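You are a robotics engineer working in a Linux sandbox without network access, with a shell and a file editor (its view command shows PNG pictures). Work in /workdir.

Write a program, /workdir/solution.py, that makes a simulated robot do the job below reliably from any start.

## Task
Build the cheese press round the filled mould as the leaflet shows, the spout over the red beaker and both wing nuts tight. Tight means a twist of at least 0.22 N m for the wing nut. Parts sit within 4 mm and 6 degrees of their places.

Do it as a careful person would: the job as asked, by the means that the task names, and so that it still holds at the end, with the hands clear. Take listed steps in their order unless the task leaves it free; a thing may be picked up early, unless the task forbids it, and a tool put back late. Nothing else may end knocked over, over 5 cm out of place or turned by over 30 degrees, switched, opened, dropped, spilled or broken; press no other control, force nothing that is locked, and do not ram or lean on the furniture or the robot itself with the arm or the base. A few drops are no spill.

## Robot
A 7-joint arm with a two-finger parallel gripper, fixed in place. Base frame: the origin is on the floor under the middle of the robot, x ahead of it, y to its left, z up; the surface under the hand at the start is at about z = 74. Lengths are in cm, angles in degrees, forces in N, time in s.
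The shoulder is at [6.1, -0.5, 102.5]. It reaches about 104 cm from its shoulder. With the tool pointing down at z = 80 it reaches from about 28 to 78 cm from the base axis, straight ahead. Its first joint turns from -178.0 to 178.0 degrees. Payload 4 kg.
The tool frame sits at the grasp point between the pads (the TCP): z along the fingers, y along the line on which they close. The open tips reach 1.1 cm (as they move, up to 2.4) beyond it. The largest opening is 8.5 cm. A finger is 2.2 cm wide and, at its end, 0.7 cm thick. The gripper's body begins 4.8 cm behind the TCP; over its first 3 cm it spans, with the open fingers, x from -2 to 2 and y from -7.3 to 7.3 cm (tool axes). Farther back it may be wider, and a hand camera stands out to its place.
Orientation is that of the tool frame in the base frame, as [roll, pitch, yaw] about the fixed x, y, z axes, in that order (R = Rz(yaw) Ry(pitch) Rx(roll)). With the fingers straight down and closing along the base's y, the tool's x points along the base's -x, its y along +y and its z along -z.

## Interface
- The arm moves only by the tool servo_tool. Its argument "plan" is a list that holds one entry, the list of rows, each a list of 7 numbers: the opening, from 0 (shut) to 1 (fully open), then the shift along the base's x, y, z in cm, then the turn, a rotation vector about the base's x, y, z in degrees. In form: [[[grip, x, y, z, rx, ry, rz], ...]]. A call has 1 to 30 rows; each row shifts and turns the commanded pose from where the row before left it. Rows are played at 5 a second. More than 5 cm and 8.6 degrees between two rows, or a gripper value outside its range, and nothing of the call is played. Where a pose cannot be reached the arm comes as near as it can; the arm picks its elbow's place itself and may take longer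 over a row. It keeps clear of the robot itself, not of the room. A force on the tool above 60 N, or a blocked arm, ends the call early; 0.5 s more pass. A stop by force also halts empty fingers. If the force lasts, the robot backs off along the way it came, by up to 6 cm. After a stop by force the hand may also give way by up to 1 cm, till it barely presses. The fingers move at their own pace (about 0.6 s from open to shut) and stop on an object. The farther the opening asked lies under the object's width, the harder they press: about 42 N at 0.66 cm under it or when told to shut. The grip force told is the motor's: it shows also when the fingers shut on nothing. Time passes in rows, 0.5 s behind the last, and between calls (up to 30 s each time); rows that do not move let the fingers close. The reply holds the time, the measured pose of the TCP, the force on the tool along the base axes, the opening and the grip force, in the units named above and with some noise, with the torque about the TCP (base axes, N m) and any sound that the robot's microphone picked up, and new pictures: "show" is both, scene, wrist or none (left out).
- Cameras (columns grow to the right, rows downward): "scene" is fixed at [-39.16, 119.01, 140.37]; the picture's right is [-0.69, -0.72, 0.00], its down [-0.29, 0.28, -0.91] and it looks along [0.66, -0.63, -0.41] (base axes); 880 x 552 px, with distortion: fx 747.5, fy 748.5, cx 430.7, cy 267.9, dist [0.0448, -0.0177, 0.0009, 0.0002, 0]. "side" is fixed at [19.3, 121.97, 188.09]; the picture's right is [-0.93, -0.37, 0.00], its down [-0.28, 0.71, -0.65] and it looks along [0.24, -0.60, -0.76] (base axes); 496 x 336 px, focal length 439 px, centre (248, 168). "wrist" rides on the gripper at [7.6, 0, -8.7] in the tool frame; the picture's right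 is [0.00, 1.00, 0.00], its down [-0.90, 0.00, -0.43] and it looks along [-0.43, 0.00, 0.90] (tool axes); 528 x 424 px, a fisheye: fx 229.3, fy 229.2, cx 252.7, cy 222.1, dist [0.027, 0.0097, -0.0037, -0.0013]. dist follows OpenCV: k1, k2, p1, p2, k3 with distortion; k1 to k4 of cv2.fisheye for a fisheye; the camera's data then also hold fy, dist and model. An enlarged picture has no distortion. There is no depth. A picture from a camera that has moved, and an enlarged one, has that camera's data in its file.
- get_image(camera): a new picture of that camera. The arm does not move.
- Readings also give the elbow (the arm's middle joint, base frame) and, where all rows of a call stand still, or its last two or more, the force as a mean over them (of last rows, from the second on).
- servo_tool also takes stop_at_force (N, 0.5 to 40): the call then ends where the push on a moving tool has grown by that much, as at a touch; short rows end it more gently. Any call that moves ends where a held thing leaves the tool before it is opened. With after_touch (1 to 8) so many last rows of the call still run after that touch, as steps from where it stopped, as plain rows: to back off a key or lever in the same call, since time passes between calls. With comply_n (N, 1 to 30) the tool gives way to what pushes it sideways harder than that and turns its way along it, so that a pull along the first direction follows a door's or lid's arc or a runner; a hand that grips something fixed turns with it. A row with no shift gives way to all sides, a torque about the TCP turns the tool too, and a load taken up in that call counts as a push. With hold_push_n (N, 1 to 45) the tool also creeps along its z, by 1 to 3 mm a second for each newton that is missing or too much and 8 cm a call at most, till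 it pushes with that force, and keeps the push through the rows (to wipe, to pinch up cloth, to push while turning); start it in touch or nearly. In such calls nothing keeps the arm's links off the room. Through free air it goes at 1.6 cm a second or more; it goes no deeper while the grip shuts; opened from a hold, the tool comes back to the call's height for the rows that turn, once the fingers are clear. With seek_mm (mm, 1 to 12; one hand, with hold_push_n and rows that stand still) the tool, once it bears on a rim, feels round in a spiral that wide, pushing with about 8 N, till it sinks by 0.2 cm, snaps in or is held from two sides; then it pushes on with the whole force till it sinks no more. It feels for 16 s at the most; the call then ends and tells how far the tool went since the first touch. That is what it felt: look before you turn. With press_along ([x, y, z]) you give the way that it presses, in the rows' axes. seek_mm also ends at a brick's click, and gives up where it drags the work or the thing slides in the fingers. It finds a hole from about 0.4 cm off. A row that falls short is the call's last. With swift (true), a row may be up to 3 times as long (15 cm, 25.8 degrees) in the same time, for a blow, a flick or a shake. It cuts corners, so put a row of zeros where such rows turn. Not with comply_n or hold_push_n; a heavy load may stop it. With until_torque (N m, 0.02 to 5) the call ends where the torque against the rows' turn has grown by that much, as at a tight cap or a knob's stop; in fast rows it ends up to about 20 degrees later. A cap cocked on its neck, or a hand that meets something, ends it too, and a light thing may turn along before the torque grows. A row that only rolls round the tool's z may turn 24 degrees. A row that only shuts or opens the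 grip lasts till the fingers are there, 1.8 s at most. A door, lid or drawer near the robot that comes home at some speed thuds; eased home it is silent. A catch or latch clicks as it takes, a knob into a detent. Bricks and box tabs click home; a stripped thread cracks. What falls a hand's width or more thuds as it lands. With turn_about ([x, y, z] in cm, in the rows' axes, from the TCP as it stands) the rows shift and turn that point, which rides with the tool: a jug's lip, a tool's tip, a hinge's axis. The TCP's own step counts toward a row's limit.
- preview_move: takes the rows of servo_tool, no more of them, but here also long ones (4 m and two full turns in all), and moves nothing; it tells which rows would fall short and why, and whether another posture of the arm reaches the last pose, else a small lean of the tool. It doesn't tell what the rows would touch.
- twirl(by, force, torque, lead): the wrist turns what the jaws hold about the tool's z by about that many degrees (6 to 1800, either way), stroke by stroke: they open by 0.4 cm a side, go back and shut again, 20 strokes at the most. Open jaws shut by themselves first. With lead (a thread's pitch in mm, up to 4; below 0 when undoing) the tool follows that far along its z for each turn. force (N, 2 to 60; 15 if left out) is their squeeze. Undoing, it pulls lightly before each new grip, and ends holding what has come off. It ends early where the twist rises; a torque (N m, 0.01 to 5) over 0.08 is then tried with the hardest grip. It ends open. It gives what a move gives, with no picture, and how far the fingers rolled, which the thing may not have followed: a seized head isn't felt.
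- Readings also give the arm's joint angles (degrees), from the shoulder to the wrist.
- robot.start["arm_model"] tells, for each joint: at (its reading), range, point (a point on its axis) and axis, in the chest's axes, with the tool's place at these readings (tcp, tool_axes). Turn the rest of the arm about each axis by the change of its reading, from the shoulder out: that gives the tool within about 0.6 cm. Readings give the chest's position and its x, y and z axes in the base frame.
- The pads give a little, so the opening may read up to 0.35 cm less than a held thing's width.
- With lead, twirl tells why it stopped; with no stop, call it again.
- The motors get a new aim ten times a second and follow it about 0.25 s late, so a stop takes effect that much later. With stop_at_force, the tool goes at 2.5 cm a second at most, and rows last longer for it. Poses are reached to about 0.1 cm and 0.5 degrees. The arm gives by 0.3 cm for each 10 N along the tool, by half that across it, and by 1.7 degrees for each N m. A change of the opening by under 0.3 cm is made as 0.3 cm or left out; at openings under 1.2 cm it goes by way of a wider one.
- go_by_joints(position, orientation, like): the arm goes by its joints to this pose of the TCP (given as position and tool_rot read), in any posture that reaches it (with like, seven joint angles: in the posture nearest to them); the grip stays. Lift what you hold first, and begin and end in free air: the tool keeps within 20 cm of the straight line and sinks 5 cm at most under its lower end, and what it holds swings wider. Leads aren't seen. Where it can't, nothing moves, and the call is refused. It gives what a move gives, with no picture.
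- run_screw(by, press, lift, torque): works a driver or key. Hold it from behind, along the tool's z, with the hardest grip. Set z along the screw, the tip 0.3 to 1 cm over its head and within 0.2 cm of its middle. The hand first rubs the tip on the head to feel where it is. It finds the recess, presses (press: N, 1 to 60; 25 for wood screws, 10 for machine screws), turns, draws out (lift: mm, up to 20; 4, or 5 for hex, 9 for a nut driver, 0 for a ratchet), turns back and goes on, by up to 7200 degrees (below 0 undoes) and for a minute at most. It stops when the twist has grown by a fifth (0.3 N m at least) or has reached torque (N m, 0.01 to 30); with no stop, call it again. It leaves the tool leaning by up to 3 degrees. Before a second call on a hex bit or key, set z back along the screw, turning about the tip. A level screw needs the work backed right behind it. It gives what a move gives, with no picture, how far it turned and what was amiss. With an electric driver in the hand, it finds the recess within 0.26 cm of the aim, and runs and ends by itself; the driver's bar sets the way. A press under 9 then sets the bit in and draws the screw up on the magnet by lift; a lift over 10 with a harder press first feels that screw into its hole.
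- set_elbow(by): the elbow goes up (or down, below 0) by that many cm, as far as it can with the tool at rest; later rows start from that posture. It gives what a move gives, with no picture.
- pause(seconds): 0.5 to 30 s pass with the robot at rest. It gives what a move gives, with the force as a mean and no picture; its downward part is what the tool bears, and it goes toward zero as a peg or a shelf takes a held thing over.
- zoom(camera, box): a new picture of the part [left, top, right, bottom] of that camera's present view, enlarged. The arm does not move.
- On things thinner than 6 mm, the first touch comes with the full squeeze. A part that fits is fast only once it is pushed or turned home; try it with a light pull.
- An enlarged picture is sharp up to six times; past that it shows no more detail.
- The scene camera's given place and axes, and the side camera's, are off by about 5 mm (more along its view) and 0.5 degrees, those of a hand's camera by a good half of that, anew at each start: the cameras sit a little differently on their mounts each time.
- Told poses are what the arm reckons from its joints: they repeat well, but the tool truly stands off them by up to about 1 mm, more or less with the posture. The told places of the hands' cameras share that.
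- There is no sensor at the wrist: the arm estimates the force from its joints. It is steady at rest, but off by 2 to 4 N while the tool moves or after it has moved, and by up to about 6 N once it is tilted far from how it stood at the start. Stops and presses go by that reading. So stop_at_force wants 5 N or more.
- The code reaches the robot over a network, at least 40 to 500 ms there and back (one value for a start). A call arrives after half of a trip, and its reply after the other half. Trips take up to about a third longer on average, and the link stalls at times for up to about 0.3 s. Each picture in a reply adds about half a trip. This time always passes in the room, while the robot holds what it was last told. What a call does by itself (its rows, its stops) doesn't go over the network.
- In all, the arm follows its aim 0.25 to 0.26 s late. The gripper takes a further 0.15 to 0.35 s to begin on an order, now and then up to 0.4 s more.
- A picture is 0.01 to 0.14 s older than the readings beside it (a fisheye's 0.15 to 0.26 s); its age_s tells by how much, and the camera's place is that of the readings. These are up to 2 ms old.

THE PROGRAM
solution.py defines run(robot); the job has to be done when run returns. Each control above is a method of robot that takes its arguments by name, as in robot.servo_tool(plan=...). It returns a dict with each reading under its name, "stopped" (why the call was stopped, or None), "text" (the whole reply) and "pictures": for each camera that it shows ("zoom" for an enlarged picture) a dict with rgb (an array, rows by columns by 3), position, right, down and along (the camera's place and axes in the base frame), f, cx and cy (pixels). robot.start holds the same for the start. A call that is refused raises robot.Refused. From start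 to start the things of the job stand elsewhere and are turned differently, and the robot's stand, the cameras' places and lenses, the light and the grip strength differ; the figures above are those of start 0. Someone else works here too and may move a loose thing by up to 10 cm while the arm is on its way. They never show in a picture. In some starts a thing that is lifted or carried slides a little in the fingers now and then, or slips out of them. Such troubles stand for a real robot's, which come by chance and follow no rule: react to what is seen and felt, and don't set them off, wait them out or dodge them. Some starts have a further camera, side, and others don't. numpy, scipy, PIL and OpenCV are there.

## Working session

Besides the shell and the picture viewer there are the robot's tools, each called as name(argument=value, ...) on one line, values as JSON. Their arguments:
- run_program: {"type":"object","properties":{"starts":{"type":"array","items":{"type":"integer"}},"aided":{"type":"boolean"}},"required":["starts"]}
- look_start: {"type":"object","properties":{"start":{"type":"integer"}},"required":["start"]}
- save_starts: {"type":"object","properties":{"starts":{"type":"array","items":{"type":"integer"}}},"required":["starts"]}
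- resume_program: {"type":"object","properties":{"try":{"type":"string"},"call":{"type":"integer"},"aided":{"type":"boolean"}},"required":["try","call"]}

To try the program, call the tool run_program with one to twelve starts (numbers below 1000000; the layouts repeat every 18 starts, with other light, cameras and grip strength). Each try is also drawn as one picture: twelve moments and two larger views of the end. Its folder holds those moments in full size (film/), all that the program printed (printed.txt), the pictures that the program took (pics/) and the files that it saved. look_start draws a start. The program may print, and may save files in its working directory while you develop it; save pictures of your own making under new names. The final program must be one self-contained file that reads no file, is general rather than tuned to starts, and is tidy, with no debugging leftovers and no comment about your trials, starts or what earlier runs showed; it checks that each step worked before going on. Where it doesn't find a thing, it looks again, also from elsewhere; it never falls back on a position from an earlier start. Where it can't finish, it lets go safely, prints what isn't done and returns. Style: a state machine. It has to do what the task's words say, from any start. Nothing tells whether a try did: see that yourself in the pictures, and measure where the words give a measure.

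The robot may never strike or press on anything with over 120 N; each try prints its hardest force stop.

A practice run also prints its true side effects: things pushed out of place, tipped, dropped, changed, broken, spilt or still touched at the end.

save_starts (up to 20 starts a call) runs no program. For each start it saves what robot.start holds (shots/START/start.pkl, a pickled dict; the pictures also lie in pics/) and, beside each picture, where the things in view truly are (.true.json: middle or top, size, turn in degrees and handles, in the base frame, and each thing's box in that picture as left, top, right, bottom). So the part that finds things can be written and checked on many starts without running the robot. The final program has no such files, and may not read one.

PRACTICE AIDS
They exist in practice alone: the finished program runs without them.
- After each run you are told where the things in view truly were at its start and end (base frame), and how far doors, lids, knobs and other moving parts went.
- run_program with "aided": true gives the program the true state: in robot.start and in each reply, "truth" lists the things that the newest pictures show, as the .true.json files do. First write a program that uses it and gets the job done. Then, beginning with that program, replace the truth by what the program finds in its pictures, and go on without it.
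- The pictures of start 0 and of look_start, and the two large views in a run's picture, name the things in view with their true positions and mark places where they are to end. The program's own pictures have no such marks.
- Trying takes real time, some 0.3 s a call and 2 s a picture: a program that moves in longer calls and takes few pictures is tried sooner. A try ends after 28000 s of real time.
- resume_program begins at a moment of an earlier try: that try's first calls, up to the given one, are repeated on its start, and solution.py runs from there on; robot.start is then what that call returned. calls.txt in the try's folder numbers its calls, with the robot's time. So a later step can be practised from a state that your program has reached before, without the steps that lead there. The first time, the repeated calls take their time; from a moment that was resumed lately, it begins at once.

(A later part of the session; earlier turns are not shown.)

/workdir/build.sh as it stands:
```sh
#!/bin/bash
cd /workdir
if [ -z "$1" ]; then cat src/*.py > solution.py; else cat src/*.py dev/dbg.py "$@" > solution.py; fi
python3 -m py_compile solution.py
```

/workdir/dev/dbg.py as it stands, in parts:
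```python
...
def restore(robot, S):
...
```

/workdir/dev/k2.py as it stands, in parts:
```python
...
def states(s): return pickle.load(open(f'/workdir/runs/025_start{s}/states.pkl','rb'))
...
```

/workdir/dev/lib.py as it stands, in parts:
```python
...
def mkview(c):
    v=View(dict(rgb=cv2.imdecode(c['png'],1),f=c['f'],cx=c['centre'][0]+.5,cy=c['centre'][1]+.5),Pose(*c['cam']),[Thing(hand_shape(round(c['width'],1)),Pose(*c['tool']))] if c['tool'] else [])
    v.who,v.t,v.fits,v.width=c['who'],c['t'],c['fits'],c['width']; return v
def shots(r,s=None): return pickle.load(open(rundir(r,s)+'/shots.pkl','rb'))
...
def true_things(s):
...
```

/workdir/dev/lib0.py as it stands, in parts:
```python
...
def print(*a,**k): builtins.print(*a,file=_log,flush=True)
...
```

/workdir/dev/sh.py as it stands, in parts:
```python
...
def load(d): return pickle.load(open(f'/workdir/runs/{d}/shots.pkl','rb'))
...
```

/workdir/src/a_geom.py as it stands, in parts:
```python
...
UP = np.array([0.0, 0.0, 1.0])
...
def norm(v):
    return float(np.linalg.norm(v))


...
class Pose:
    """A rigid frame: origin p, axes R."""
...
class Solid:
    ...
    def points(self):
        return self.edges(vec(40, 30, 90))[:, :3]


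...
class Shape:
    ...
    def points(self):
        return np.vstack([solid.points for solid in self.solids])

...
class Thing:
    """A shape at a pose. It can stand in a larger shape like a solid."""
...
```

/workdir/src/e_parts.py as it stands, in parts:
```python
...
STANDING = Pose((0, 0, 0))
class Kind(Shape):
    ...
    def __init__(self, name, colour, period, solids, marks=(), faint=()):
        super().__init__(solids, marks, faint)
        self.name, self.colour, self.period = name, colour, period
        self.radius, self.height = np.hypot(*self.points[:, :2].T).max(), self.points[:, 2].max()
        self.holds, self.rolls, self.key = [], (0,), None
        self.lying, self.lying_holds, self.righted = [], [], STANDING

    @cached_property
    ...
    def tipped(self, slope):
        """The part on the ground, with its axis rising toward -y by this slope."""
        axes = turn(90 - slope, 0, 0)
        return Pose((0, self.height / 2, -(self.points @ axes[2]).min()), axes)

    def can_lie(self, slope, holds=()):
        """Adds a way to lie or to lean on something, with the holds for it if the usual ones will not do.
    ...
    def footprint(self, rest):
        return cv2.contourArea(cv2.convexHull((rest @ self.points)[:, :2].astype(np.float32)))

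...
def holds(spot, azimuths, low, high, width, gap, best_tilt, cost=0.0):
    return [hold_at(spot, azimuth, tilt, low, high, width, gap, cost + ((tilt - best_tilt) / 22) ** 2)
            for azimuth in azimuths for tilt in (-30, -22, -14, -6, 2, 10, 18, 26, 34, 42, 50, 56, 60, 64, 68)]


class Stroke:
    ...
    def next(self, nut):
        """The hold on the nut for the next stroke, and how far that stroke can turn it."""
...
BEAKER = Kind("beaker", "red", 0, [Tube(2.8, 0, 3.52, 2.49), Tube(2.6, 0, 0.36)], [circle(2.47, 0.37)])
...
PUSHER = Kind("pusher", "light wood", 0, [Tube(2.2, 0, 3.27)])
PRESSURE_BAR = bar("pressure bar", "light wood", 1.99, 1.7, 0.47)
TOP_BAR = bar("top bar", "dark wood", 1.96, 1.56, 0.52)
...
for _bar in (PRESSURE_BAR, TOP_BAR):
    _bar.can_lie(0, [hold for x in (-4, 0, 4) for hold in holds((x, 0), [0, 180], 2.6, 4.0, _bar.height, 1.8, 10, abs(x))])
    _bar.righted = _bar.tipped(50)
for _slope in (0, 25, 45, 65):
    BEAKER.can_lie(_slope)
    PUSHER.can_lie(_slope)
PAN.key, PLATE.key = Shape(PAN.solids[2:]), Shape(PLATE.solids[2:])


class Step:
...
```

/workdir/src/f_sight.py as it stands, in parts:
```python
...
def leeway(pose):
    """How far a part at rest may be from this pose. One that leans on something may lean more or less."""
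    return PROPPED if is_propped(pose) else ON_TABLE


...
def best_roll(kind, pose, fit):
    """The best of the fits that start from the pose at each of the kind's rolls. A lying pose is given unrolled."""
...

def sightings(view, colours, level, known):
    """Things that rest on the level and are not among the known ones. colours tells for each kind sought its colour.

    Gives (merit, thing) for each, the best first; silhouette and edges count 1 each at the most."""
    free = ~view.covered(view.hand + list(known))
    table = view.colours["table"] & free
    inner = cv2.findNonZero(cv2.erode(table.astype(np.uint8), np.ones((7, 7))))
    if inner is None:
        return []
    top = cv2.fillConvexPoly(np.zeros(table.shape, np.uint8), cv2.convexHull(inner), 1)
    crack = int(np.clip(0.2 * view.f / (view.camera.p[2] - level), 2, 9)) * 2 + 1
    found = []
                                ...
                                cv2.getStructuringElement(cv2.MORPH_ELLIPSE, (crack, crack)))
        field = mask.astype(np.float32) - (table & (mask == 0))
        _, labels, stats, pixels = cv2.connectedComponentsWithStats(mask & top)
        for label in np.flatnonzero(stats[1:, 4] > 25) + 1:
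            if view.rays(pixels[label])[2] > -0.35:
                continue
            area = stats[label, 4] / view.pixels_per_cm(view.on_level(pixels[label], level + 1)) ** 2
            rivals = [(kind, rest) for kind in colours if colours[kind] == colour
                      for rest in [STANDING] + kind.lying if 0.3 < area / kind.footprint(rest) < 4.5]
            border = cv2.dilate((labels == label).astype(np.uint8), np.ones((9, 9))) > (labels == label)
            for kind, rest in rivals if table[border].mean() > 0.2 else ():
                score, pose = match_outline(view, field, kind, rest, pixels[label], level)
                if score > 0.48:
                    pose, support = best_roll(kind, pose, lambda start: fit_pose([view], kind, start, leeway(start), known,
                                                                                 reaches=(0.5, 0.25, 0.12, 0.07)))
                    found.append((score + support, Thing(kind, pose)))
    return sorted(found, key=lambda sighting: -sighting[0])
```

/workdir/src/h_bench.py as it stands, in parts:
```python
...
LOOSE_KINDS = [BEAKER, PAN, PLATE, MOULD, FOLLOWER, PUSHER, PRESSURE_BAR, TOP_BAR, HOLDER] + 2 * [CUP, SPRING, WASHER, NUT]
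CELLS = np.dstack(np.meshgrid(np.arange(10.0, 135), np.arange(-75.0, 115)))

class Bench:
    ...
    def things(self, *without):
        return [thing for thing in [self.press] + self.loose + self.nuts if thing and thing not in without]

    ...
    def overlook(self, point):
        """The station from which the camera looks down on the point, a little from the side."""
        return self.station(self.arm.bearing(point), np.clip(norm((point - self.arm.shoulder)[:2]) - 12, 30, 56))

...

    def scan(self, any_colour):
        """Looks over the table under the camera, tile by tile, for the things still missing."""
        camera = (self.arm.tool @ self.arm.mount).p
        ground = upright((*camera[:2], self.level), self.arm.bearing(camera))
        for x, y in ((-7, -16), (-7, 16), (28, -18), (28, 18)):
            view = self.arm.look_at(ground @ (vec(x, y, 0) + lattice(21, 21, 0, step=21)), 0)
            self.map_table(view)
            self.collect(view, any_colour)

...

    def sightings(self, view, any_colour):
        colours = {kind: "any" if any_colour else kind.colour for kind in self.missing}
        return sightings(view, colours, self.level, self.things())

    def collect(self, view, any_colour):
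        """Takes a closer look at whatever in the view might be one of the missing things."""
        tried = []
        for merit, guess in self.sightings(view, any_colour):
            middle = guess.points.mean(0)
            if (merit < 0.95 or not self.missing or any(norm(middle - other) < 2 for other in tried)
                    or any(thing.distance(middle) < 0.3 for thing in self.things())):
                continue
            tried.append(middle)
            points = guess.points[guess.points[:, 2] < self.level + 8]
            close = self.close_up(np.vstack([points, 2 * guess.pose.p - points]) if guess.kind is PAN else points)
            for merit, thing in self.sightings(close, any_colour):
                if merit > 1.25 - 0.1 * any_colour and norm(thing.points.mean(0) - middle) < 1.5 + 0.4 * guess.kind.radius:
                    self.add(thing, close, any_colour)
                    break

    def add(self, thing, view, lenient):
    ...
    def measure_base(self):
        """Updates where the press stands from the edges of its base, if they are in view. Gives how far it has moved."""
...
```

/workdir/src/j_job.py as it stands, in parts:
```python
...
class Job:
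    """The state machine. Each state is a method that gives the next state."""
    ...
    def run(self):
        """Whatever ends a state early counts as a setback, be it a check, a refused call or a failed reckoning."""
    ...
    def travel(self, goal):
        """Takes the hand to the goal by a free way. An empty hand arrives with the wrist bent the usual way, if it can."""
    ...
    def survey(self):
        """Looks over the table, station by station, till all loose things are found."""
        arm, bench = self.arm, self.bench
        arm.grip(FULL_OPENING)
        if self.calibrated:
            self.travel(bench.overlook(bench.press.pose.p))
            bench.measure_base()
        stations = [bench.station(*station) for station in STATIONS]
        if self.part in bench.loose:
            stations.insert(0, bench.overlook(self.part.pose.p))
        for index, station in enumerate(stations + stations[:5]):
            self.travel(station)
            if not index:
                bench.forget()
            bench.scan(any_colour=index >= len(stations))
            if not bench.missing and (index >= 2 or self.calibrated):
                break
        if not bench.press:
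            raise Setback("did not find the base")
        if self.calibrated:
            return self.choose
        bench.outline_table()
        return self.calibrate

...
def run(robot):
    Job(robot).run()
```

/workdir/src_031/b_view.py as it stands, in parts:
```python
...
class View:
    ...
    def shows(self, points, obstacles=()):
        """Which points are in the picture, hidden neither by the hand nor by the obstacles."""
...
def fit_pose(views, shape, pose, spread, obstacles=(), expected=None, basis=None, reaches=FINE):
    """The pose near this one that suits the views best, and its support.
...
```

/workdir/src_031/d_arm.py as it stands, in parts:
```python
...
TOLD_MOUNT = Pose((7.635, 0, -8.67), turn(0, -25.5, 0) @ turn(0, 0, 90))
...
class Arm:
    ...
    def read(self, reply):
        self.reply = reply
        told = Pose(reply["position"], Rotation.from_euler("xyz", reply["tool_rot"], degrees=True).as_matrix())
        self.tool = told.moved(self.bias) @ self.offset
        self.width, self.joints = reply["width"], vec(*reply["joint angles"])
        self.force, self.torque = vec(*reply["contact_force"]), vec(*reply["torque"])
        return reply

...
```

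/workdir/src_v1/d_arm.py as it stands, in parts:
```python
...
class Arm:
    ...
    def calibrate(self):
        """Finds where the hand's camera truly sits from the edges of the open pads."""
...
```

```bash
cd /workdir; cat > dev/mkres.py <<'E'
import pickle,zlib,base64,numpy as np,sys
def st(s):
    S=pickle.load(open(f'/workdir/shots/{s}/start.pkl','rb'))
    return {k:(v if k!='pictures' else {'wrist':{n:(np.asarray(x).tolist() if n!='rgb' else None) for n,x in v['wrist'].items()}}) for k,v in S.items() if k not in ('text','truth')}
def pack(x): return f'pickle.loads(zlib.decompress(base64.b64decode({base64.b64encode(zlib.compress(pickle.dumps(x)))!r})))'
open('/workdir/dev/r91.py','w').write(f'''import zlib, base64
ST = {pack(st(91))}
def _run(robot):
    s = dict(ST); s['pictures'] = {{'wrist': dict(s['pictures']['wrist'], rgb=np.zeros((424, 528, 3), np.uint8))}}
    class Proxy:
        start = s
        def __getattr__(self, n): return getattr(robot, n)
    j = Job(Proxy()); j.arm.read(robot.start); j.arm.aim = j.arm.tool
    j.steps = j.steps[:2]
    j.run()
''')
S=[s for s in pickle.load(open('/workdir/runs/029_start72/states.pkl','rb')) if s['tag']=='top bar'][0]
S['start']=st(108)
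print(S['press'],S['loose'])
open('/workdir/dev/r108.py','w').write(f'''import zlib, base64
SNAP = {pack(S)}
def _run(robot):
    j = restore(robot, SNAP); a, b = j.arm, j.bench
    a.mount, a.offset, a.bias = TOLD_MOUNT, Pose((0, 0, 0)), np.zeros(3)
    a.read(robot.start); a.aim = a.tool
    j.start(); j.travel(b.overlook(b.press.pose.p)); b.measure_base(); j.calibrate()
    j.part = next(t for t in b.loose if t.kind is TOP_BAR)
    j.steps = j.steps[:1]
    j.start = j.survey; j.run()
''')
E
python3 dev/mkres.py; grep -i -A3 '"base\|board' shots/108/pics/*scene*.true.json | head -30; ./build.sh dev/r91.py; sed -n 120,282p src/d_arm.py
```

```text
([64.52796778134787, 24.96058549826757, 73.96692180700553], [[0.0023142594675594967, 0.9999973215949096, 3.17140183555984e-05], [-0.9999973220763805, 0.002314259256688805, 6.6842130310893466e-06], [6.610800667501501e-06, -3.1729402431159774e-05, 0.999999999474937]]) [('gauge holder', ([64.11457022707958, -11.006583919103848, 74.00033942192222], [[0.8408694134818602, -0.5412380524772132, -4.620143576539182e-06], [0.5412380524962372, 0.8408694134638272, 5.574896329152546e-06], [8.675913873702826e-07, -7.188357318135744e-06, 0.9999999999737873]])), ('gauge rod', ([64.11457022707958, -11.006583919103848, 74.50033942192222], [[0.8408694134818602, -0.5412380524772132, -4.620143576539182e-06], [0.5412380524962372, 0.8408694134638272, 5.574896329152546e-06], [8.675913873702826e-07, -7.188357318135744e-06, 0.9999999999737873]])), ('top bar', ([62.56231894046762, -0.8832470824753671, 73.9989948904409], [[0.9999617847099884, -0.008742374425684632, -3.0026670205350524e-06], [0.008742374421992325, 0.9999617847137593, -1.2406075283961516e-06], [3.0133981282839396e-06, 1.214309678861578e-06, 0.9999999999947224]])), ('wing nut', ([51.5904944291069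, -21.989279275985464, 74.85863253779844], [[-0.9896934886542975, -1.3327555613080824e-06, -0.14320195010372527], [-0.14320195010474987, 7.075479853164427e-07, 0.9896934886547938], [-1.2176972497057973e-06, 0.9999999999988617, -8.911088293704178e-07]])), ('washer', ([48.54235714388601, 6.348819204420047, 73.99969719555675], [[0.9938949962800614, 0.11033012448222901, 1.0920032067607451e-06], [-0.11033012448238791, 0.9938949962806398, 8.617967428586863e-08], [-1.0758283089301198e-06, -2.0613439679085012e-07, 0.9999999999993999]])), ('washer', ([41.60093051310837, 15.523777048587243, 73.99960140538856], [[0.9962280716074545, 0.0867734368388717, -6.801299250826124e-07], [-0.08677343683878891, 0.9962280716076826, 1.5036455924116277e-07], [6.906121732918464e-07, -9.078018379460215e-08, 0.9999999999997573]])), ('wing nut', ([43.04727619338007, 24.588296512368878, 74.76419996502057], [[0.4615668708059596, 1.8703221205867737e-06, -0.8871054186346156], [-0.887105418636563, 7.395854647031562e-07, -0.4615668708054136], [-2.0718845531581242e-07, 0.9999999999979775, 2.0005410364049613e-06]]))]
    def play(self, points, axes, rest=0, cruising=False, **options):
        """Leads the tool through the poses. Gives whether a stop ended it early.

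        The elbow swings aside as the hand turns; when cruising, it is raised again on the way."""
        grip = self.opening / FULL_OPENING
        turns = Rotation.from_matrix(axes[1:] @ axes[:-1].transpose(0, 2, 1)).as_rotvec(degrees=True)
        shifts = np.diff(points + axes @ self.offset.inv().p, axis=0)
        rows = np.vstack([np.c_[shifts, turns], np.zeros((rest, 6))])
        stages = np.arange(len(rows)) // 30 + cruising * (np.cumsum(np.linalg.norm(rows[:, 3:], axis=1)) // 50)
        for index, batch in enumerate(np.split(rows, np.flatnonzero(np.diff(stages)) + 1)):
            if index and cruising:
                self.raise_elbow()
            reply = self.read(self.robot.servo_tool(plan=[[[grip, *row] for row in batch.tolist()]], **options))
            if reply["stopped"] or "out of reach" in reply["text"]:
                self.aim = self.tool
                if "row's line" in (reply["stopped"] or ""):
                    line = unit(points[-1] - points[0])
                    self.aim = Pose(points[0] + line * (line @ (self.tool.p - points[0])), axes[-1])
                return True
        self.aim = Pose(points[-1], axes[-1])
        return False

    def move(self, *goals, step=3.5, degrees=8.2, **options):
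        """Moves from goal to goal, halting briefly at each. Gives whether a stop ended it early."""
        legs = [self.between(a, b, step, degrees, None if index else self.roll())
                for index, (a, b) in enumerate(zip((self.aim,) + goals, goals))]
        return self.play(np.vstack([leg[0] for leg in legs]), np.vstack([leg[1] for leg in legs]), **options)

    def go(self, *goals, **options):
        """Moves through free air, where the arm's reading tells how well it follows its aim."""
        if self.move(*goals, rest=2, **options):
            raise Setback("the arm was stopped on its way: " + (self.reply["stopped"] or "out of reach"))
        twist = rotvec_of(self.tool.R @ self.aim.R.T)
        self.aim = Pose((self.aim.p + 2 * self.tool.p) / 3, turn(*(twist / 2)) @ self.aim.R)

    def settle(self, goal):
        """Goes to a near goal and corrects till the tool reads as being there."""
        for _ in range(3):
            self.go(goal, step=1.2)
            if norm(self.tool.p - goal.p) < 0.025:
                break

    def feel(self, goal, force, step, enough=0.0):
        """Moves toward the goal till something holds the tool up. Gives how far short it stays."""
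        short = np.inf
        while self.move(goal, step=step, stop_at_force=force):
            before, short = short, norm(self.aim.p - goal.p)
            if short < enough or short > before - 0.12:
                return short
        return 0.0

    def screw(self, centre, degrees, pace=8.3, **options):
        """Leads the tool clockwise down an upright thread through the centre.

        Gives how far it has turned, and whether a stop ended it early."""
        before = hand_azimuth(self.tool.R)
        angles = np.linspace(0, degrees, 2 + int(degrees / pace))[:, None] * UP
        turns = Rotation.from_rotvec(-angles, degrees=True).as_matrix()
        stopped = self.play(centre + turns @ (self.aim.p - centre) - angles * PITCH / 360, turns @ self.aim.R, **options)
        return degrees - wrap(hand_azimuth(self.tool.R) - before + degrees), stopped

    def raise_elbow(self):
        top = self.posture(self.tool.p[None], self.tool.R[None])[1][0]
        if norm(self.reply["elbow"] - top) > 14:
            self.read(self.robot.set_elbow(by=30))
            self.aim = self.tool

    def unwind(self, goal):
        """Goes by the joints to a pose high over the table and the usual posture, if there is a way."""
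        told = goal @ self.offset.inv()
        orientation = Rotation.from_matrix(told.R).as_euler("xyz", degrees=True)
        with suppress(self.robot.Refused):
            self.read(self.robot.go_by_joints(position=told.p.tolist(), orientation=orientation.tolist(),
                                              like=self.joints_at(goal, 1).tolist()))
            self.aim = self.tool

    def pause(self, seconds):
        self.read(self.robot.pause(seconds=seconds))

    def grip(self, opening):
        self.opening = float(np.clip(opening, 0, FULL_OPENING))
        self.read(self.robot.servo_tool(plan=[[[self.opening / FULL_OPENING] + [0.0] * 6]]))

    def unload(self, opening, centre):
        """Opens the fingers. Gives the clockwise twist about the centre that they bore till then."""
        force, torque = self.force, self.torque
        self.grip(opening)
        return float((torque - self.torque + np.cross(self.tool.p - centre, force - self.force) / 100)[2])

    # pictures

    def zoom(self, box):
        height, width = self.lens["rgb"].shape[:2]
        box = np.clip(np.round(box), 0, [width, height, width, height]).astype(int).tolist()
        picture = self.robot.zoom(camera="wrist", box=box)["pictures"]["zoom"]
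        told = camera_of(picture) @ TOLD_MOUNT.inv()
        drift = told.p - self.reply["position"] - self.bias
        self.bias, self.aim, self.tool = self.bias + drift, self.aim.moved(drift), told @ self.offset
        camera, hand = self.sight(self.tool)
        return View(picture, camera, [hand])

    def look_at(self, points, margin):
        """An enlarged picture that holds these points, as far as it can, with a margin in cm."""
        local = (self.tool @ self.mount).inv() @ np.atleast_2d(points)
        ahead = unit(local)[:, 2] > 0.55
        local = local[ahead] if ahead.any() else vec(0, 0, 3 * margin + 1)[None]
        ring = margin * np.array([toward(a) for a in range(0, 360, 45)])
        local = (local[:, None] + ring).reshape(-1, 3)
        lens = self.lens
        matrix = np.array([[lens["f"], 0, lens["cx"]], [0, lens["fy"], lens["cy"]], [0, 0, 1]])
        pixels = cv2.fisheye.distortPoints((local[:, :2] / local[:, 2:])[None], matrix, vec(*lens["dist"]))[0]
        low, high = pixels.min(0), pixels.max(0)
        half = np.clip((high - low) / 2, 30, 190)
        return self.zoom([*((low + high) / 2 - half), *((low + high) / 2 + half)])

    def sight(self, tool):
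        """Where the camera is with the tool at this pose, and the hand that stands in its way."""
        return tool @ self.mount, Thing(hand_shape(round(self.width, 1)), tool)

    def sees(self, points, tool, obstacles=()):
        """Which of the points the camera would see with the tool at this pose."""
        camera, hand = self.sight(tool)
        seen = unit(camera.inv() @ points)[:, 2] > 0.62
        for thing in [hand, *obstacles]:
            seen[seen] = ~thing.hides(camera.p, points[seen])
        return seen

    def calibrate_camera(self):
        """Finds where the hand's camera truly sits from the edges of the open pads."""
        edges = pad_edges()
        pads = Shape([], [edges])
        views = [self.look_at(self.tool @ edges[edges[:, 1] * side > 0, :3], 1.1) for side in (-1, 1)]
        for view in views:
            view.camera, view.hand = self.mount, []
        shifts = (lattice(0.8, 0.8, 1.0, step=0.06) * [1, 1, 2]) @ self.mount.R.T
        pose = best_shift(views, pads, Pose((0, 0, 0)), shifts, 0.05)
        pose, support = fit_pose(views, pads, pose, vec(1, 1, 1, 0.4, 0.4, 0.4), reaches=(0.13, 0.08, 0.05, 0.035))
        if support > 0.75:
            self.mount = pose.inv() @ self.mount
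        return support > 0.75

    def calibrate_tool(self, views, shape, pose):
        """Finds how the hand stands off its told pose, from views of an upright shape. Gives the shape's pose."""
        def stood(x):
            return pose @ upright(x[6:9], x[9])

        def posed(x, view):
            tool = view.hand[0].pose
            return tool @ nudge(x).inv() @ tool.inv() @ stood(x)

        spread = vec(0.1, 0.1, 0.15, 0.2, 0.2, 0.2, 0.3, 0.3, 0.2, 1)
        best, support = adjust(views, shape, posed, np.zeros(10), spread, (), (0.5, 0.3, 0.15, 0.08, 0.06))
        if support < 0.6:
            raise Setback("the pictures of the base do not agree")
        self.offset, self.aim, self.tool = (frame @ nudge(best) for frame in (self.offset, self.aim, self.tool))
        return stood(best)


def camera_of(picture):
    u, _, v = np.linalg.svd(np.transpose([picture["right"], picture["down"], picture["along"]]))
    return Pose(picture["position"], u @ v)
```

resume_program(try="031_start91", call=75)

```text
start 91: the program ran to its end; ended at 306 s after 132 calls; force stops 0; side effects: none; picture: runs/033_start91/film.png
truly, at the start (base frame, cm): cheese press base middle [66.2, 19.8, 85.6], turned -86.0 degrees; whey beaker middle [75.2, 62.7, 75.8], turned 137.0 degrees; whey pan middle [72.1, 44.2, 75.1], turned -90.0 degrees; draining plate middle [54.6, 58.5, 76.1], turned 91.0 degrees; filled cheese mould middle [54.7, 41.7, 77.3], turned -3.0 degrees; cheese follower middle [77.2, -15.9, 75.8], turned 76.0 degrees; pusher block middle [45.2, 35.0, 75.7], turned -101.0 degrees; pressure bar middle [61.8, 0.5, 74.9], turned -1.0 degrees; top bar middle [70.0, -6.1, 74.8], turned 0.0 degrees; gauge rod middle [55.5, -13.2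, 79.4], turned -59.0 degrees; spring cup middle [66.8, -16.3, 74.6], turned -57.0 degrees; press spring middle [47.1, -8.5, 75.8], turned -31.0 degrees; thick washer middle [48.1, 29.4, 74.4], turned 101.0 degrees; spring cup middle [52.8, -23.0, 74.6], turned -169.0 degrees; press spring middle [65.6, -24.6, 75.8], turned -173.0 degrees; thick washer middle [44.6, -3.8, 74.4], turned 148.0 degrees
truly, at the end (base frame, cm): cheese press base middle [66.2, 19.8, 85.6], turned -86.0 degrees; whey beaker middle [57.8, 19.2, 76.7], turned 36.0 degrees; whey pan middle [68.2, 19.9, 79.4], turned -86.0 degrees; draining plate middle [54.6, 58.5, 76.1], turned 91.0 degrees; filled cheese mould middle [54.7, 41.7, 77.3], turned -3.0 degrees; cheese follower middle [77.2, -15.9, 75.8], turned 76.0 degrees; pusher block middle [45.2, 35.0, 75.7], turned -101.0 degrees; pressure bar middle [61.8, 0.5, 74.9], turned -1.0 degrees; top bar middle [70.0, -6.1, 74.8], turned 0.0 degrees; gauge rod middle [55.5, -13.2, 79.4], turned -59.0 degrees; spring cup middle [66.8, -16.3, 74.6], turned -57.0 degrees; press spring middle [47.1, -8.5, 75.8], turned -31.0 degrees; thick washer middle [48.1, 29.4, 74.4], turned 101.0 degrees; spring cup middle [52.8, -23.0, 74.6], turned -169.0 degrees; press spring middle [65.6, -24.6, 75.8], turned -173.0 degrees; thick washer middle [44.6, -3.8, 74.4], turned 148.0 degrees
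The press is built; the wing nuts withstood N m.
```

```bash
cd /workdir; grep -v '     q ' runs/033_start91/log.txt | cut -c1-190 | sed -n 1,90p; cat /tmp/c2a.txt /tmp/c2b.txt; ./build.sh dev/r108.py
```

```text
[112]   fit calibrate_camera mouth #0 sup 0.99 [-0.04 -0.05 -0.04] yaw 0.10 lean 0.3
[116]   fit add gauge rod #4 sup 0.96 [ 55.41 -13.09  74.5 ] yaw 31.00 lean 0.0
[116]   found gauge holder [ 55.4  -13.17  74.  ] yaw 31 lean 0 #3
[116]   found pressure bar [61.7   0.51 74.  ] yaw -1 lean 0 #5
[116]   found spring [ 65.49 -24.47  74.  ] yaw -2 lean 0 #6
[116]   found spring cup [ 66.78 -16.26  74.  ] yaw -0 lean 0 #7
[116]   found spring cup [ 52.76 -22.97  74.  ] yaw -0 lean 0 #8
[116]   found washer [44.53 -3.78 74.  ] yaw -4 lean 0 #9
[116]   found top bar [69.94 -6.08 74.  ] yaw -0 lean 0 #10
[116]   found mould [54.66 41.73 74.  ] yaw -0 lean 0 #12
[116]   found wing nut [50.61 23.52 74.86] yaw -99 lean 90 #13
[116]   found pusher [45.22 35.07 74.  ] yaw -0 lean 0 #14
[116]   found washer [48.06 29.45 74.  ] yaw -4 lean 0 #15
[116]   found wing nut [41.66 16.55 74.86] yaw 126 lean 90 #16
[116]   found follower [ 77.16 -15.86  74.  ] yaw -1 lean 0 #18
[116]   fit add base #20 sup 0.88 [69.87 20.1  73.99] yaw -85.84 lean 0.0
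[116]   found base [69.87 20.1  74.  ] yaw -86 lean 0 #20
[141]   found spring [47.11 -8.44 73.99] yaw -4 lean 0 #25
[150]   key pan 0.0 True
[150]   fit add pan #32 sup 0.48 [73.92 44.14 73.99] yaw -90.24 lean 0.0
[150]   found pan [73.92 44.14 73.99] yaw -90 lean 0 #32
[150]   key draining plate 0.0 True
[150]   fit add draining plate #33 sup 0.72 [54.47 58.51 74.  ] yaw 91.28 lean 0.0
[150]   found draining plate [54.47 58.51 74.  ] yaw 91 lean 0 #33
[174]   found beaker [71.11 51.41 75.86] yaw -153 lean 43 #47
[174]   leaflet [[[113.0, 18.0], [113.0, 24.0], [103.0, 63.0], [97.0, 63.0], [85.0, 59.0], [84.0, 58.0], [84.0, 52.0], [91.0, 16.0], [101.0, 16.0]]]
[205]   offset 6 [-0.19 -0.07  0.79] [ 0.    0.06 -0.05] base [69.89 20.12 73.93] -85.78
[205] == beaker cost 4.4 tilt 11 az 67->-26 lean 43>0 w5.6
[213]   fit approach beaker #55 sup 0.89 [71.36 51.66 75.65] yaw 51.66 lean 39.8
[220]   feel short 0.0 off mm [-0.24  0.1  -0.3 ] F [-1.9  2.   1.4]
[222]   grip 4.6 5.55 18.6
[224]   fit measure_held beaker #56 sup 0.91 [71.4  51.69 79.74] yaw 51.62 lean 39.8
[224]   fit measure_held beaker #56 sup 0.91 [71.4  51.69 79.74] yaw 51.63 lean 39.8
[224]     held d [0.01 0.   0.03] [-0.2   0.13 -0.18]
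[236]   fit measure_held beaker #57 sup 0.96 [53.3  21.44 76.47] yaw -25.78 lean 0.8
[236]   fit measure_held beaker #57 sup 0.94 [53.3  21.44 76.47] yaw -25.78 lean 0.8
[236]     held d [0.04 0.   0.01] [-0.   -0.67 -0.01]
[236]   fit fit_base base #58 sup 0.85 [69.9  20.15 73.92] yaw -85.76 lean 0.0
[236]   fit measure_mouth mouth #59 sup 0.80 [-0.07  0.    0.  ] yaw 0.00 lean 0.0
[246]   feel short 0.0 off mm [-0.25  0.21  0.25] F [-0.9  2.2  0.7]
[249]   fit examine part #60 sup 0.98 [57.81 19.3  74.85] yaw -25.78 lean 0.1
[249] == pan cost 0.7 tilt 18 az 60->64 lean 0>0 w0.3
[259]   fit approach pan #61 sup 0.80 [73.77 44.34 73.95] yaw -89.75 lean 0.0
[266]   feel short 0.0 off mm [-0.46 -0.05  0.1 ] F [-1.5  0.4  0.4]
[268]   grip -0.7 0.41 17.6
[270]   fit measure_held pan #62 sup 0.45 [73.72 44.34 78.01] yaw -90.02 lean 0.5
[270]   fit measure_held pan #62 sup 0.82 [73.77 44.42 77.85] yaw -90.21 lean 0.6
[270]     held d [ 0.12 -0.03  0.22] [-0.22 -0.71  0.06]
[280]   fit measure_held pan #63 sup 0.85 [66.53 18.96 79.79] yaw -85.61 lean 0.4
[280]   fit measure_held pan #63 sup 0.79 [66.54 18.96 79.77] yaw -85.60 lean 0.3
[280]     held d [ 0.11 -0.04  0.22] [-0.06 -0.85  0.08]
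[280]   fit fit_base base #64 sup 0.98 [69.9  20.14 73.93] yaw -85.75 lean 0.0
[280]   fit measure_mouth mouth #65 sup 1.00 [0.04 0.03 0.  ] yaw 0.00 lean 0.0
[290]   feel short 0.0 off mm [ 0.28 -0.55  0.29] F [-0.3 -0.1 -0.9]
[293]   fit examine part #66 sup 0.80 [69.88 20.19 78.23] yaw -86.34 lean 0.2
[293]   key pan 0.0 True
[293]      loose route 1
[305] FINISHED []
[305] scene shot 67
[305] cpu 24.86
18 25s weak: ['pan 1.58/1.33'] wrong: ['#16 beaker 1.35@beaker', '#27 beaker L 1.44@beaker', '#28c beaker L 1.33@beaker']
19 42s weak: [] wrong: ['#11c pusher L 1.44@wing nut', '#16c beaker L 1.40@beaker', '#31 beaker L 1.57@beaker', '#34 wing nut 1.42@spring', '#37 beaker L 1.49@beaker', '#39 top bar 1.58@pressure bar', '#45 beaker L 1.33@beaker']
21 50s weak: [] wrong: ['#13 beaker L 1.35@beaker', '#14c beaker L 1.36@beaker', '#26 beaker L 1.46@beaker', '#35 beaker L 1.42@beaker', '#51 beaker L 1.38@beaker']
23 32s weak: ['base 1.07/1.71'] wrong: ['#15 beaker L 1.46@beaker', '#16c beaker L 1.36@beaker', '#29 beaker L 1.49@beaker', '#33 wing nut L 1.30@spring', '#35 beaker L 1.51@beaker']
24 25s weak: [] wrong: ['#15 beaker L 1.33@beaker', '#18c beaker L 1.33@beaker', '#30 beaker L 1.50@beaker']
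25 51s weak: ['pan 1.73/1.33'] wrong: ['#15 beaker L 1.39@beaker', '#16c beaker L 1.34@beaker', '#30 beaker L 1.50@beaker', '#37 beaker L 1.51@beaker', '#39c beaker L 1.31@beaker', '#48 beaker L 1.43@beaker', '#53 beaker L 1.36@beaker']
```

View /workdir/runs/033_start91/film.png

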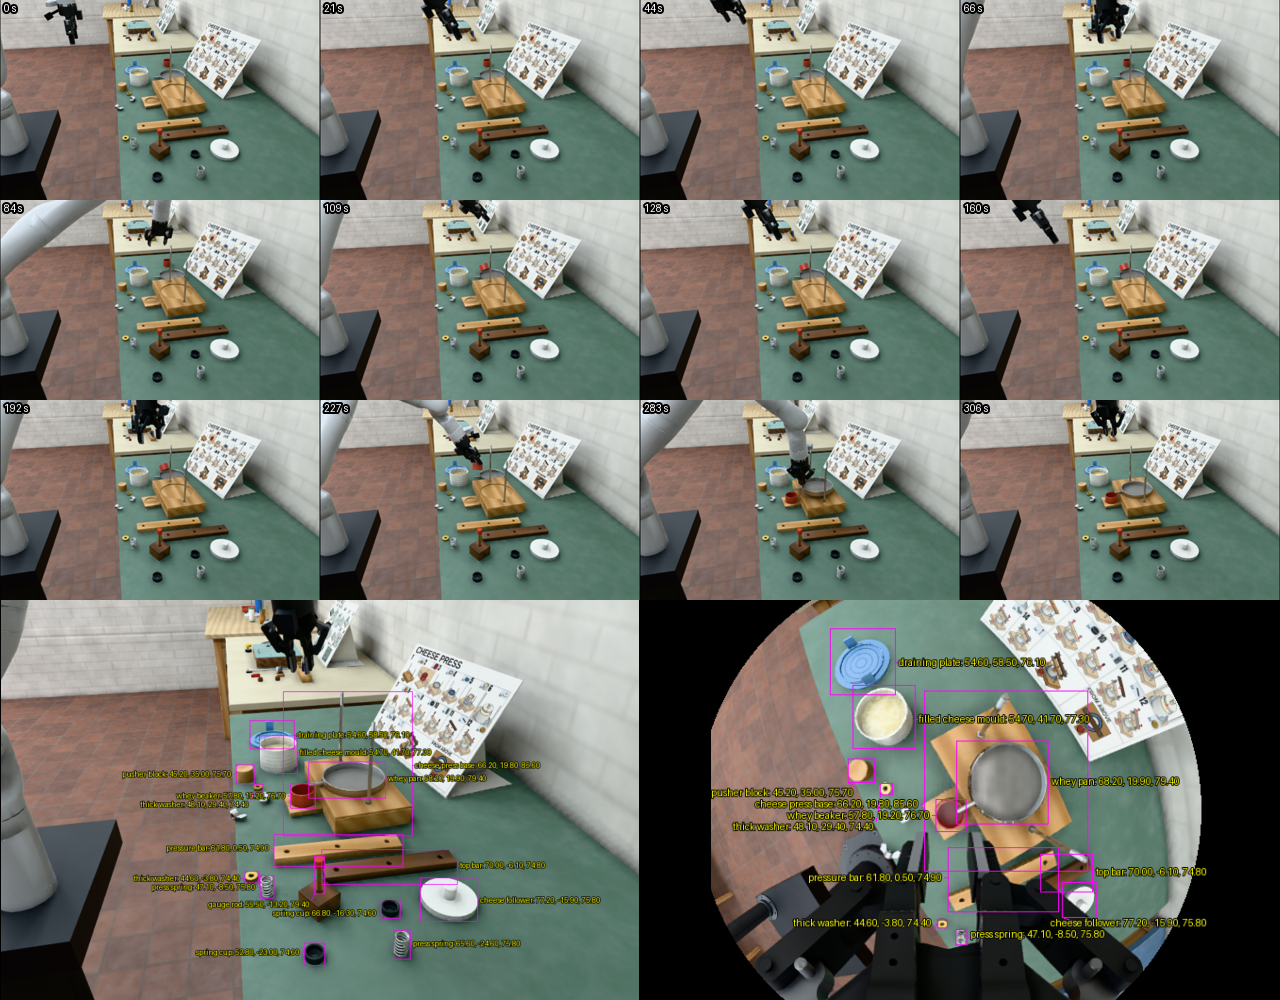

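```bash
cd /workdir; python3 - <<'E'
import re
def sub(f,a,b,n=1):
    s=open(f).read(); assert s.count(a)==n,(f,a,s.count(a)); open(f,'w').write(s.replace(a,b))
f='src/e_parts.py'
sub(f,'''        self.lying, self.lying_holds, self.righted = [], [], STANDING
''','''        self.lying, self.lying_holds, self.righted, self.seldom_lies = [], [], STANDING, False
''')
sub(f,'''    _bar.can_lie(0, [hold for x in (-4, 0, 4) for hold in holds((x, 0), [0, 180], 2.6, 4.0, _bar.height, 1.8, 10, abs(x))])
    _bar.righted = _bar.tipped(50)
for _slope in (0, 25, 45, 65):
    BEAKER.can_lie(_slope)
    PUSHER.can_lie(_slope)
''','''    _bar.can_lie(0, [hold for x in (-4, 0, 4)
                     for hold in holds((x, 0), [0, 180], 2.6, 4.0, _bar.height, 1.8, 10, abs(x))])
    _bar.righted, _bar.seldom_lies = _bar.tipped(50), True
for _round in (BEAKER, PUSHER):
    for _slope in (0, 25, 45, 65):
        _round.can_lie(_slope)
    _round.seldom_lies = True
''')
f='src/f_sight.py'
sub(f,'''def sightings(view, colours, level, known):
    """Things that rest on the level and are not among the known ones. colours tells for each kind sought its colour.

    Gives (merit, thing) for each, the best first; silhouette and edges count 1 each at the most."""''',
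'''def sightings(view, colours, level, known, any_rest):
    """Things that rest on the level and are not among the known ones. colours tells for each kind sought its colour.

    Gives (merit, thing) for each, the best first; silhouette and edges count 1 each at the most.
    Ways to lie that are seldom are tried only with any_rest, and count for less."""''')
sub(f,'''                      for rest in [STANDING] + kind.lying if 0.3 < area / kind.footprint(rest) < 4.5]''',
'''                      for rest in [STANDING] + kind.lying * (any_rest or not kind.seldom_lies)
                      if 0.3 < area / kind.footprint(rest) < 4.5]''')
sub(f,'''                    pose, support = best_roll(kind, pose, lambda start: fit_pose([view], kind, start, leeway(start), known,
                                                                                 reaches=(0.5, 0.25, 0.12, 0.07)))
                    found.append((score + support, Thing(kind, pose)))''',
'''                    pose, support = best_roll(kind, pose, lambda start: fit_pose(
                        [view], kind, start, leeway(start), known, reaches=(0.5, 0.25, 0.12, 0.07)))
                    doubt = 0.15 * (kind.seldom_lies and rest is not STANDING)
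                    found.append((score + support - doubt, Thing(kind, pose)))''')
f='src/h_bench.py'
sub(f,'''CELLS = np''','''AS_USUAL, ANY_REST, ANY_COLOUR = range(3)
CELLS = np''')
sub(f,'''    def scan(self, any_colour):
        """Looks over the table under the camera, tile by tile, for the things still missing."""''','''    def scan(self, effort):
        """Looks over the table under the camera, tile by tile, for the things still missing.

        With more effort, it takes them however they rest, and then also whatever colour they seem."""''')
sub(f,'self.collect(view, any_colour)','self.collect(view, effort)')
sub(f,'''    def sightings(self, view, any_colour):
        colours = {kind: "any" if any_colour else kind.colour for kind in self.missing}
        return sightings(view, colours, self.level, self.things())''','''    def sightings(self, view, effort):
        colours = {kind: "any" if effort == ANY_COLOUR else kind.colour for kind in self.missing}
        return sightings(view, colours, self.level, self.things(), effort >= ANY_REST)''')
sub(f,'def collect(self, view, any_colour)','def collect(self, view, effort)')
sub(f,'''        tried = []
        for merit, guess in self.sightings(view, any_colour):''','''        tried, lenient = [], effort == ANY_COLOUR
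        for merit, guess in self.sightings(view, effort):''')
sub(f,'self.sightings(close, any_colour)','self.sightings(close, effort)')
sub(f,'1.25 - 0.1 * any_colour','1.25 - 0.1 * lenient')
sub(f,'self.add(thing, close, any_colour)','self.add(thing, close, lenient)')
f='src/j_job.py'
sub(f,'bench.scan(any_colour=index >= len(stations))','bench.scan(AS_USUAL if index < 3 else ANY_REST if index < len(stations) else ANY_COLOUR)')
E
grep -n any_colour src/*.py; awk 'length>124{print FILENAME": "FNR": "length}' src/*.py; ./build.sh dev/r108.py
cat > dev/c3.py <<'E'
exec(open('/workdir/dev/lib.py').read())
for s in map(int,sys.argv[1].split(',')):
    S=shots(22,s); TT=[(k,p.p) for k,p in true_things(s) if k in (BEAKER,PUSHER,TOP_BAR,PRESSURE_BAR)]; out=[]
    for n,c in enumerate(S):
        if 'calibrate/' in c['who']: break
        if 'scan' not in c['who'] or 'close_up' not in c['who']: continue
        v=mkview(c)
        for k,p in TT:
            if not v.shows(p[None]+2*UP)[0]: continue
            r=[(m,t) for m,t in sightings(v,{k:k.colour},74,[],True) if norm((t.points.mean(0)-p)[:2])<4]
            a=max([m for m,t in r if t.pose.lean<10],default=0); b=max([m for m,t in r if t.pose.lean>10],default=0)
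            if b>1.1: out.append(f'#{n} {k.name} {a:.2f}/{b:.2f}'+('!!' if b>a else ''))
    print(s,out,flush=True)
E
(python3 dev/c3.py 18,19,21,23,24,25,30,31,32,33,34,35 > /tmp/c3.txt 2>&1 &)
```

```text
(no output)
```

resume_program(try="031_start108", call=398)

```text
start 108: the program ran to its end; ended at 832 s after 141 calls; force stops 0; side effects: none; picture: runs/034_start108/film.png
truly, at the start (base frame, cm): cheese press base middle [60.7, 25.0, 85.6], turned -90.0 degrees; whey beaker middle [69.4, 65.6, 75.8], turned 132.0 degrees; whey pan middle [66.9, 49.0, 75.1], turned -101.0 degrees; draining plate middle [48.8, 71.6, 76.1], turned 101.0 degrees; filled cheese mould middle [47.0, 49.7, 77.3], turned -81.0 degrees; cheese follower middle [76.9, -19.0, 75.8], turned 71.0 degrees; pusher block middle [44.0, 37.8, 75.7], turned -153.0 degrees; pressure bar middle [70.8, 5.7, 74.9], turned 3.0 degrees; top bar middle [62.7, -0.7, 74.8], turned 0.0 degrees; gauge rod middle [64.2, -10.9, 79.4], turned -57.0 degrees; spring cup middle [52.1, -27.1, 74.6], turned 26.0 degrees; press spring middle [78.3, -1.4, 75.8], turned 45.0 degrees; thick washer middle [48.6, 6.5, 74.4], turned 59.0 degrees; spring cup middle [42.0, 0.5, 74.6], turned 151.0 degrees; press spring middle [54.2, -12.3, 75.8], turned 55.0 degrees; thick washer middle [41.7, 15.7, 74.4], turned 171.0 degrees
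truly, at the end (base frame, cm): cheese press base middle [60.7, 25.0, 85.6], turned -90.0 degrees; whey beaker middle [52.4, 25.1, 76.7], turned 44.0 degrees; whey pan middle [62.8, 24.9, 79.4], turned -90.0 degrees; draining plate middle [64.6, 24.9, 80.8], turned 90.0 degrees; filled cheese mould middle [64.7, 25.0, 82.7], turned -109.0 degrees; cheese follower middle [64.7, 24.9, 85.4], turned 116.0 degrees; pusher block middle [64.7, 25.0, 86.5], turned -139.0 degrees; pressure bar middle [64.5, 25.0, 89.1], turned 90.0 degrees; top bar middle [64.5, 25.0, 94.7], turned 90.0 degrees; gauge rod middle [64.2, -10.9, 79.4], turned -57.0 degrees; spring cup middle [64.5, 35.0, 90.6], turned 141.0 degrees; press spring middle [64.4, 35.1, 92.1], turned 110.0 degrees; thick washer middle [48.6, 6.5, 74.4], turned 59.0 degrees; spring cup middle [64.5, 15.1, 90.6], turned 79.0 degrees; press spring middle [64.5, 15.1, 92.1], turned 155.0 degrees; thick washer middle [41.7, 15.7, 74.4], turned 171.0 degrees
The press is built; the wing nuts withstood N m.
```

```bash
cd /workdir; grep -v '     q ' runs/034_start108/log.txt | cut -c1-170 | sed -n 1,90p; cat /tmp/c3.txt
```

```text
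[638]   fit calibrate_camera mouth #0 sup 1.00 [-0.28 -0.15  0.44] yaw 0.13 lean 0.3
[641]   fit fit_base base #2 sup 0.86 [64.46 24.92 73.97] yaw -90.05 lean 0.0
[664]   offset 6 [ 0.2  -0.27  0.5 ] [-0.05  0.06 -0.22] base [64.52 24.94 73.95] -89.8
[671]   fit fit_base base #9 sup 0.89 [64.5  24.94 73.95] yaw -89.80 lean 0.0
[674]   fit add gauge rod #12 sup 0.99 [ 64.21 -10.94  74.45] yaw 37.77 lean 0.0
[674]   found gauge holder [ 64.25 -10.96  73.95] yaw 33 lean 0 #11
[674]   found wing nut [ 51.76 -21.93  74.8 ] yaw -172 lean 90 #13
[674]   found washer [48.65  6.37 73.95] yaw -7 lean 0 #15
[680]   found washer [41.71 15.56 73.95] yaw -7 lean 0 #20
[693]   found wing nut [43.1  24.77 74.8 ] yaw -62 lean 90 #29
[699]   found top bar [61.87  2.08 75.9 ] yaw 12 lean 90 #36
[699] == top bar cost 32.5 tilt 10 az 12->0 lean 90>40 w1.56
[722]   fit approach top bar #38 sup 1.00 [61.8  2.  75.9] yaw 12.07 lean 90.0
[729]   feel short 0.0 off mm [ 0.05 -0.73 -1.17] F [-0.6  1.5  0.2]
[730]   grip 0.56 1.6 38.7
[732]   fit measure_held top bar #39 sup 1.00 [61.86  1.98 79.83] yaw 11.76 lean 90.1
[732]   fit measure_held top bar #39 sup 1.00 [61.86  1.98 79.9 ] yaw 11.77 lean 90.1
[732]     held d [ 0.09 -0.01  0.  ] [-0.04 -0.5   0.01]
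[738]   fit measure_held top bar #40 sup 1.00 [ 81.92 -27.25  79.52] yaw 0.35 lean 40.1
[738]   fit measure_held top bar #40 sup 1.00 [ 81.93 -27.26  79.52] yaw 0.36 lean 40.1
[738]     held d [0.03 0.01 0.01] [-0.02 -0.01 -0.06]
[741]   feel short 0.0 off mm [-0.11 -0.46 -0.49] F [ 2.6  5.6 -0.7]
[743]   feel short 0.0 off mm [ 0.89 -0.46  2.51] F [2.  5.9 3.4]
[755]   fit fit_base base #41 sup 0.90 [64.54 24.96 73.95] yaw -89.81 lean 0.0
[759]   found wing nut [ 51.67 -21.96  74.8 ] yaw -172 lean 90 #43
[759]   fit add gauge rod #47 sup 0.91 [ 64.16 -11.03  74.44] yaw 33.04 lean 0.0
[759]   found gauge holder [ 64.17 -10.96  73.94] yaw 33 lean 0 #46
[759]   found top bar [ 81.95 -27.81  73.94] yaw -0 lean 0 #49
[766]   found washer [48.67  6.43 73.95] yaw -6 lean 0 #52
[766]   found washer [41.7  15.57 73.95] yaw -6 lean 0 #54
[780]   found wing nut [43.08 24.75 74.8 ] yaw -62 lean 90 #62
[780] == top bar cost 0.8 tilt 26 az -0->90 lean 0>0 w4.0
[793]   fit approach top bar #66 sup 0.80 [ 81.91 -27.85  74.02] yaw -0.30 lean 0.0
[800]   feel short 0.0 off mm [ 0.01 -1.04 -0.45] F [-0.4  2.1  0.2]
[801]   grip 3.0 4.0 36.6
[803]   fit measure_held top bar #67 sup 0.67 [ 81.92 -27.92  78.05] yaw -0.20 lean 0.6
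[803]   fit measure_held top bar #67 sup 0.77 [ 81.93 -27.9   77.47] yaw -0.29 lean 2.7
[803]     held d [-0.21 -0.01  0.34] [-0.05  2.63 -0.02]
[812]   fit measure_held top bar #68 sup 0.58 [61.01 24.98 98.49] yaw 90.25 lean 1.4
[812]   fit measure_held top bar #68 sup 0.86 [61.   24.93 97.98] yaw 90.36 lean 0.2
[812]     held d [-0.22 -0.    0.36] [ 0.01  2.74 -0.23]
[812]   fit fit_base base #69 sup 0.90 [64.55 24.92 73.94] yaw -89.85 lean 0.0
[812]   fit measure_mouth mouth #70 sup 0.86 [-0.   -0.01 -0.  ] yaw -0.00 lean 0.0
[820]   feel short 0.0 off mm [-0.58 -0.14 -0.59] F [ 0.1 -0.3 -0.7]
[823]   feel short 0.0 off mm [-0.08  0.66  0.11] F [-0.7  1.1 -0.8]
[826]   fit examine part #71 sup 0.78 [64.58 24.96 93.74] yaw 89.96 lean 0.7
[826]      loose route 1
[831] FINISHED []
[831] scene shot 72
[831] cpu 32.51
18 ['#25 pusher 1.87/1.55', '#28 beaker 1.88/1.18']
19 ['#16 beaker 1.81/1.25', '#29 pusher 1.88/1.54']
21 ['#14 beaker 1.71/1.21', '#36 pusher 1.82/1.35', '#42 top bar 1.58/1.11']
23 ['#9 pusher 1.82/1.49', '#16 beaker 1.83/1.21']
24 ['#12 pusher 1.85/1.30', '#18 beaker 1.69/1.18']
25 ['#16 beaker 1.81/1.19', '#28 pusher 1.89/1.45', '#38 pusher 1.80/1.35', '#39 beaker 1.77/1.16', '#46 pusher 1.89/1.35']
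30 ['#25 pusher 1.87/1.58', '#28 beaker 1.88/1.22']
31 ['#10 pusher 1.80/1.61', '#17 beaker 1.81/1.24']
32 ['#25 pusher 1.88/1.53']
33 ['#13 pusher 1.82/1.64', '#30 beaker 1.88/1.18']
34 ['#18 beaker 1.74/1.15', '#35 pusher 1.85/1.39']
35 ['#11 pusher 1.60/1.23', '#26 pusher 1.90/1.47', '#29 beaker 1.86/1.17']
```

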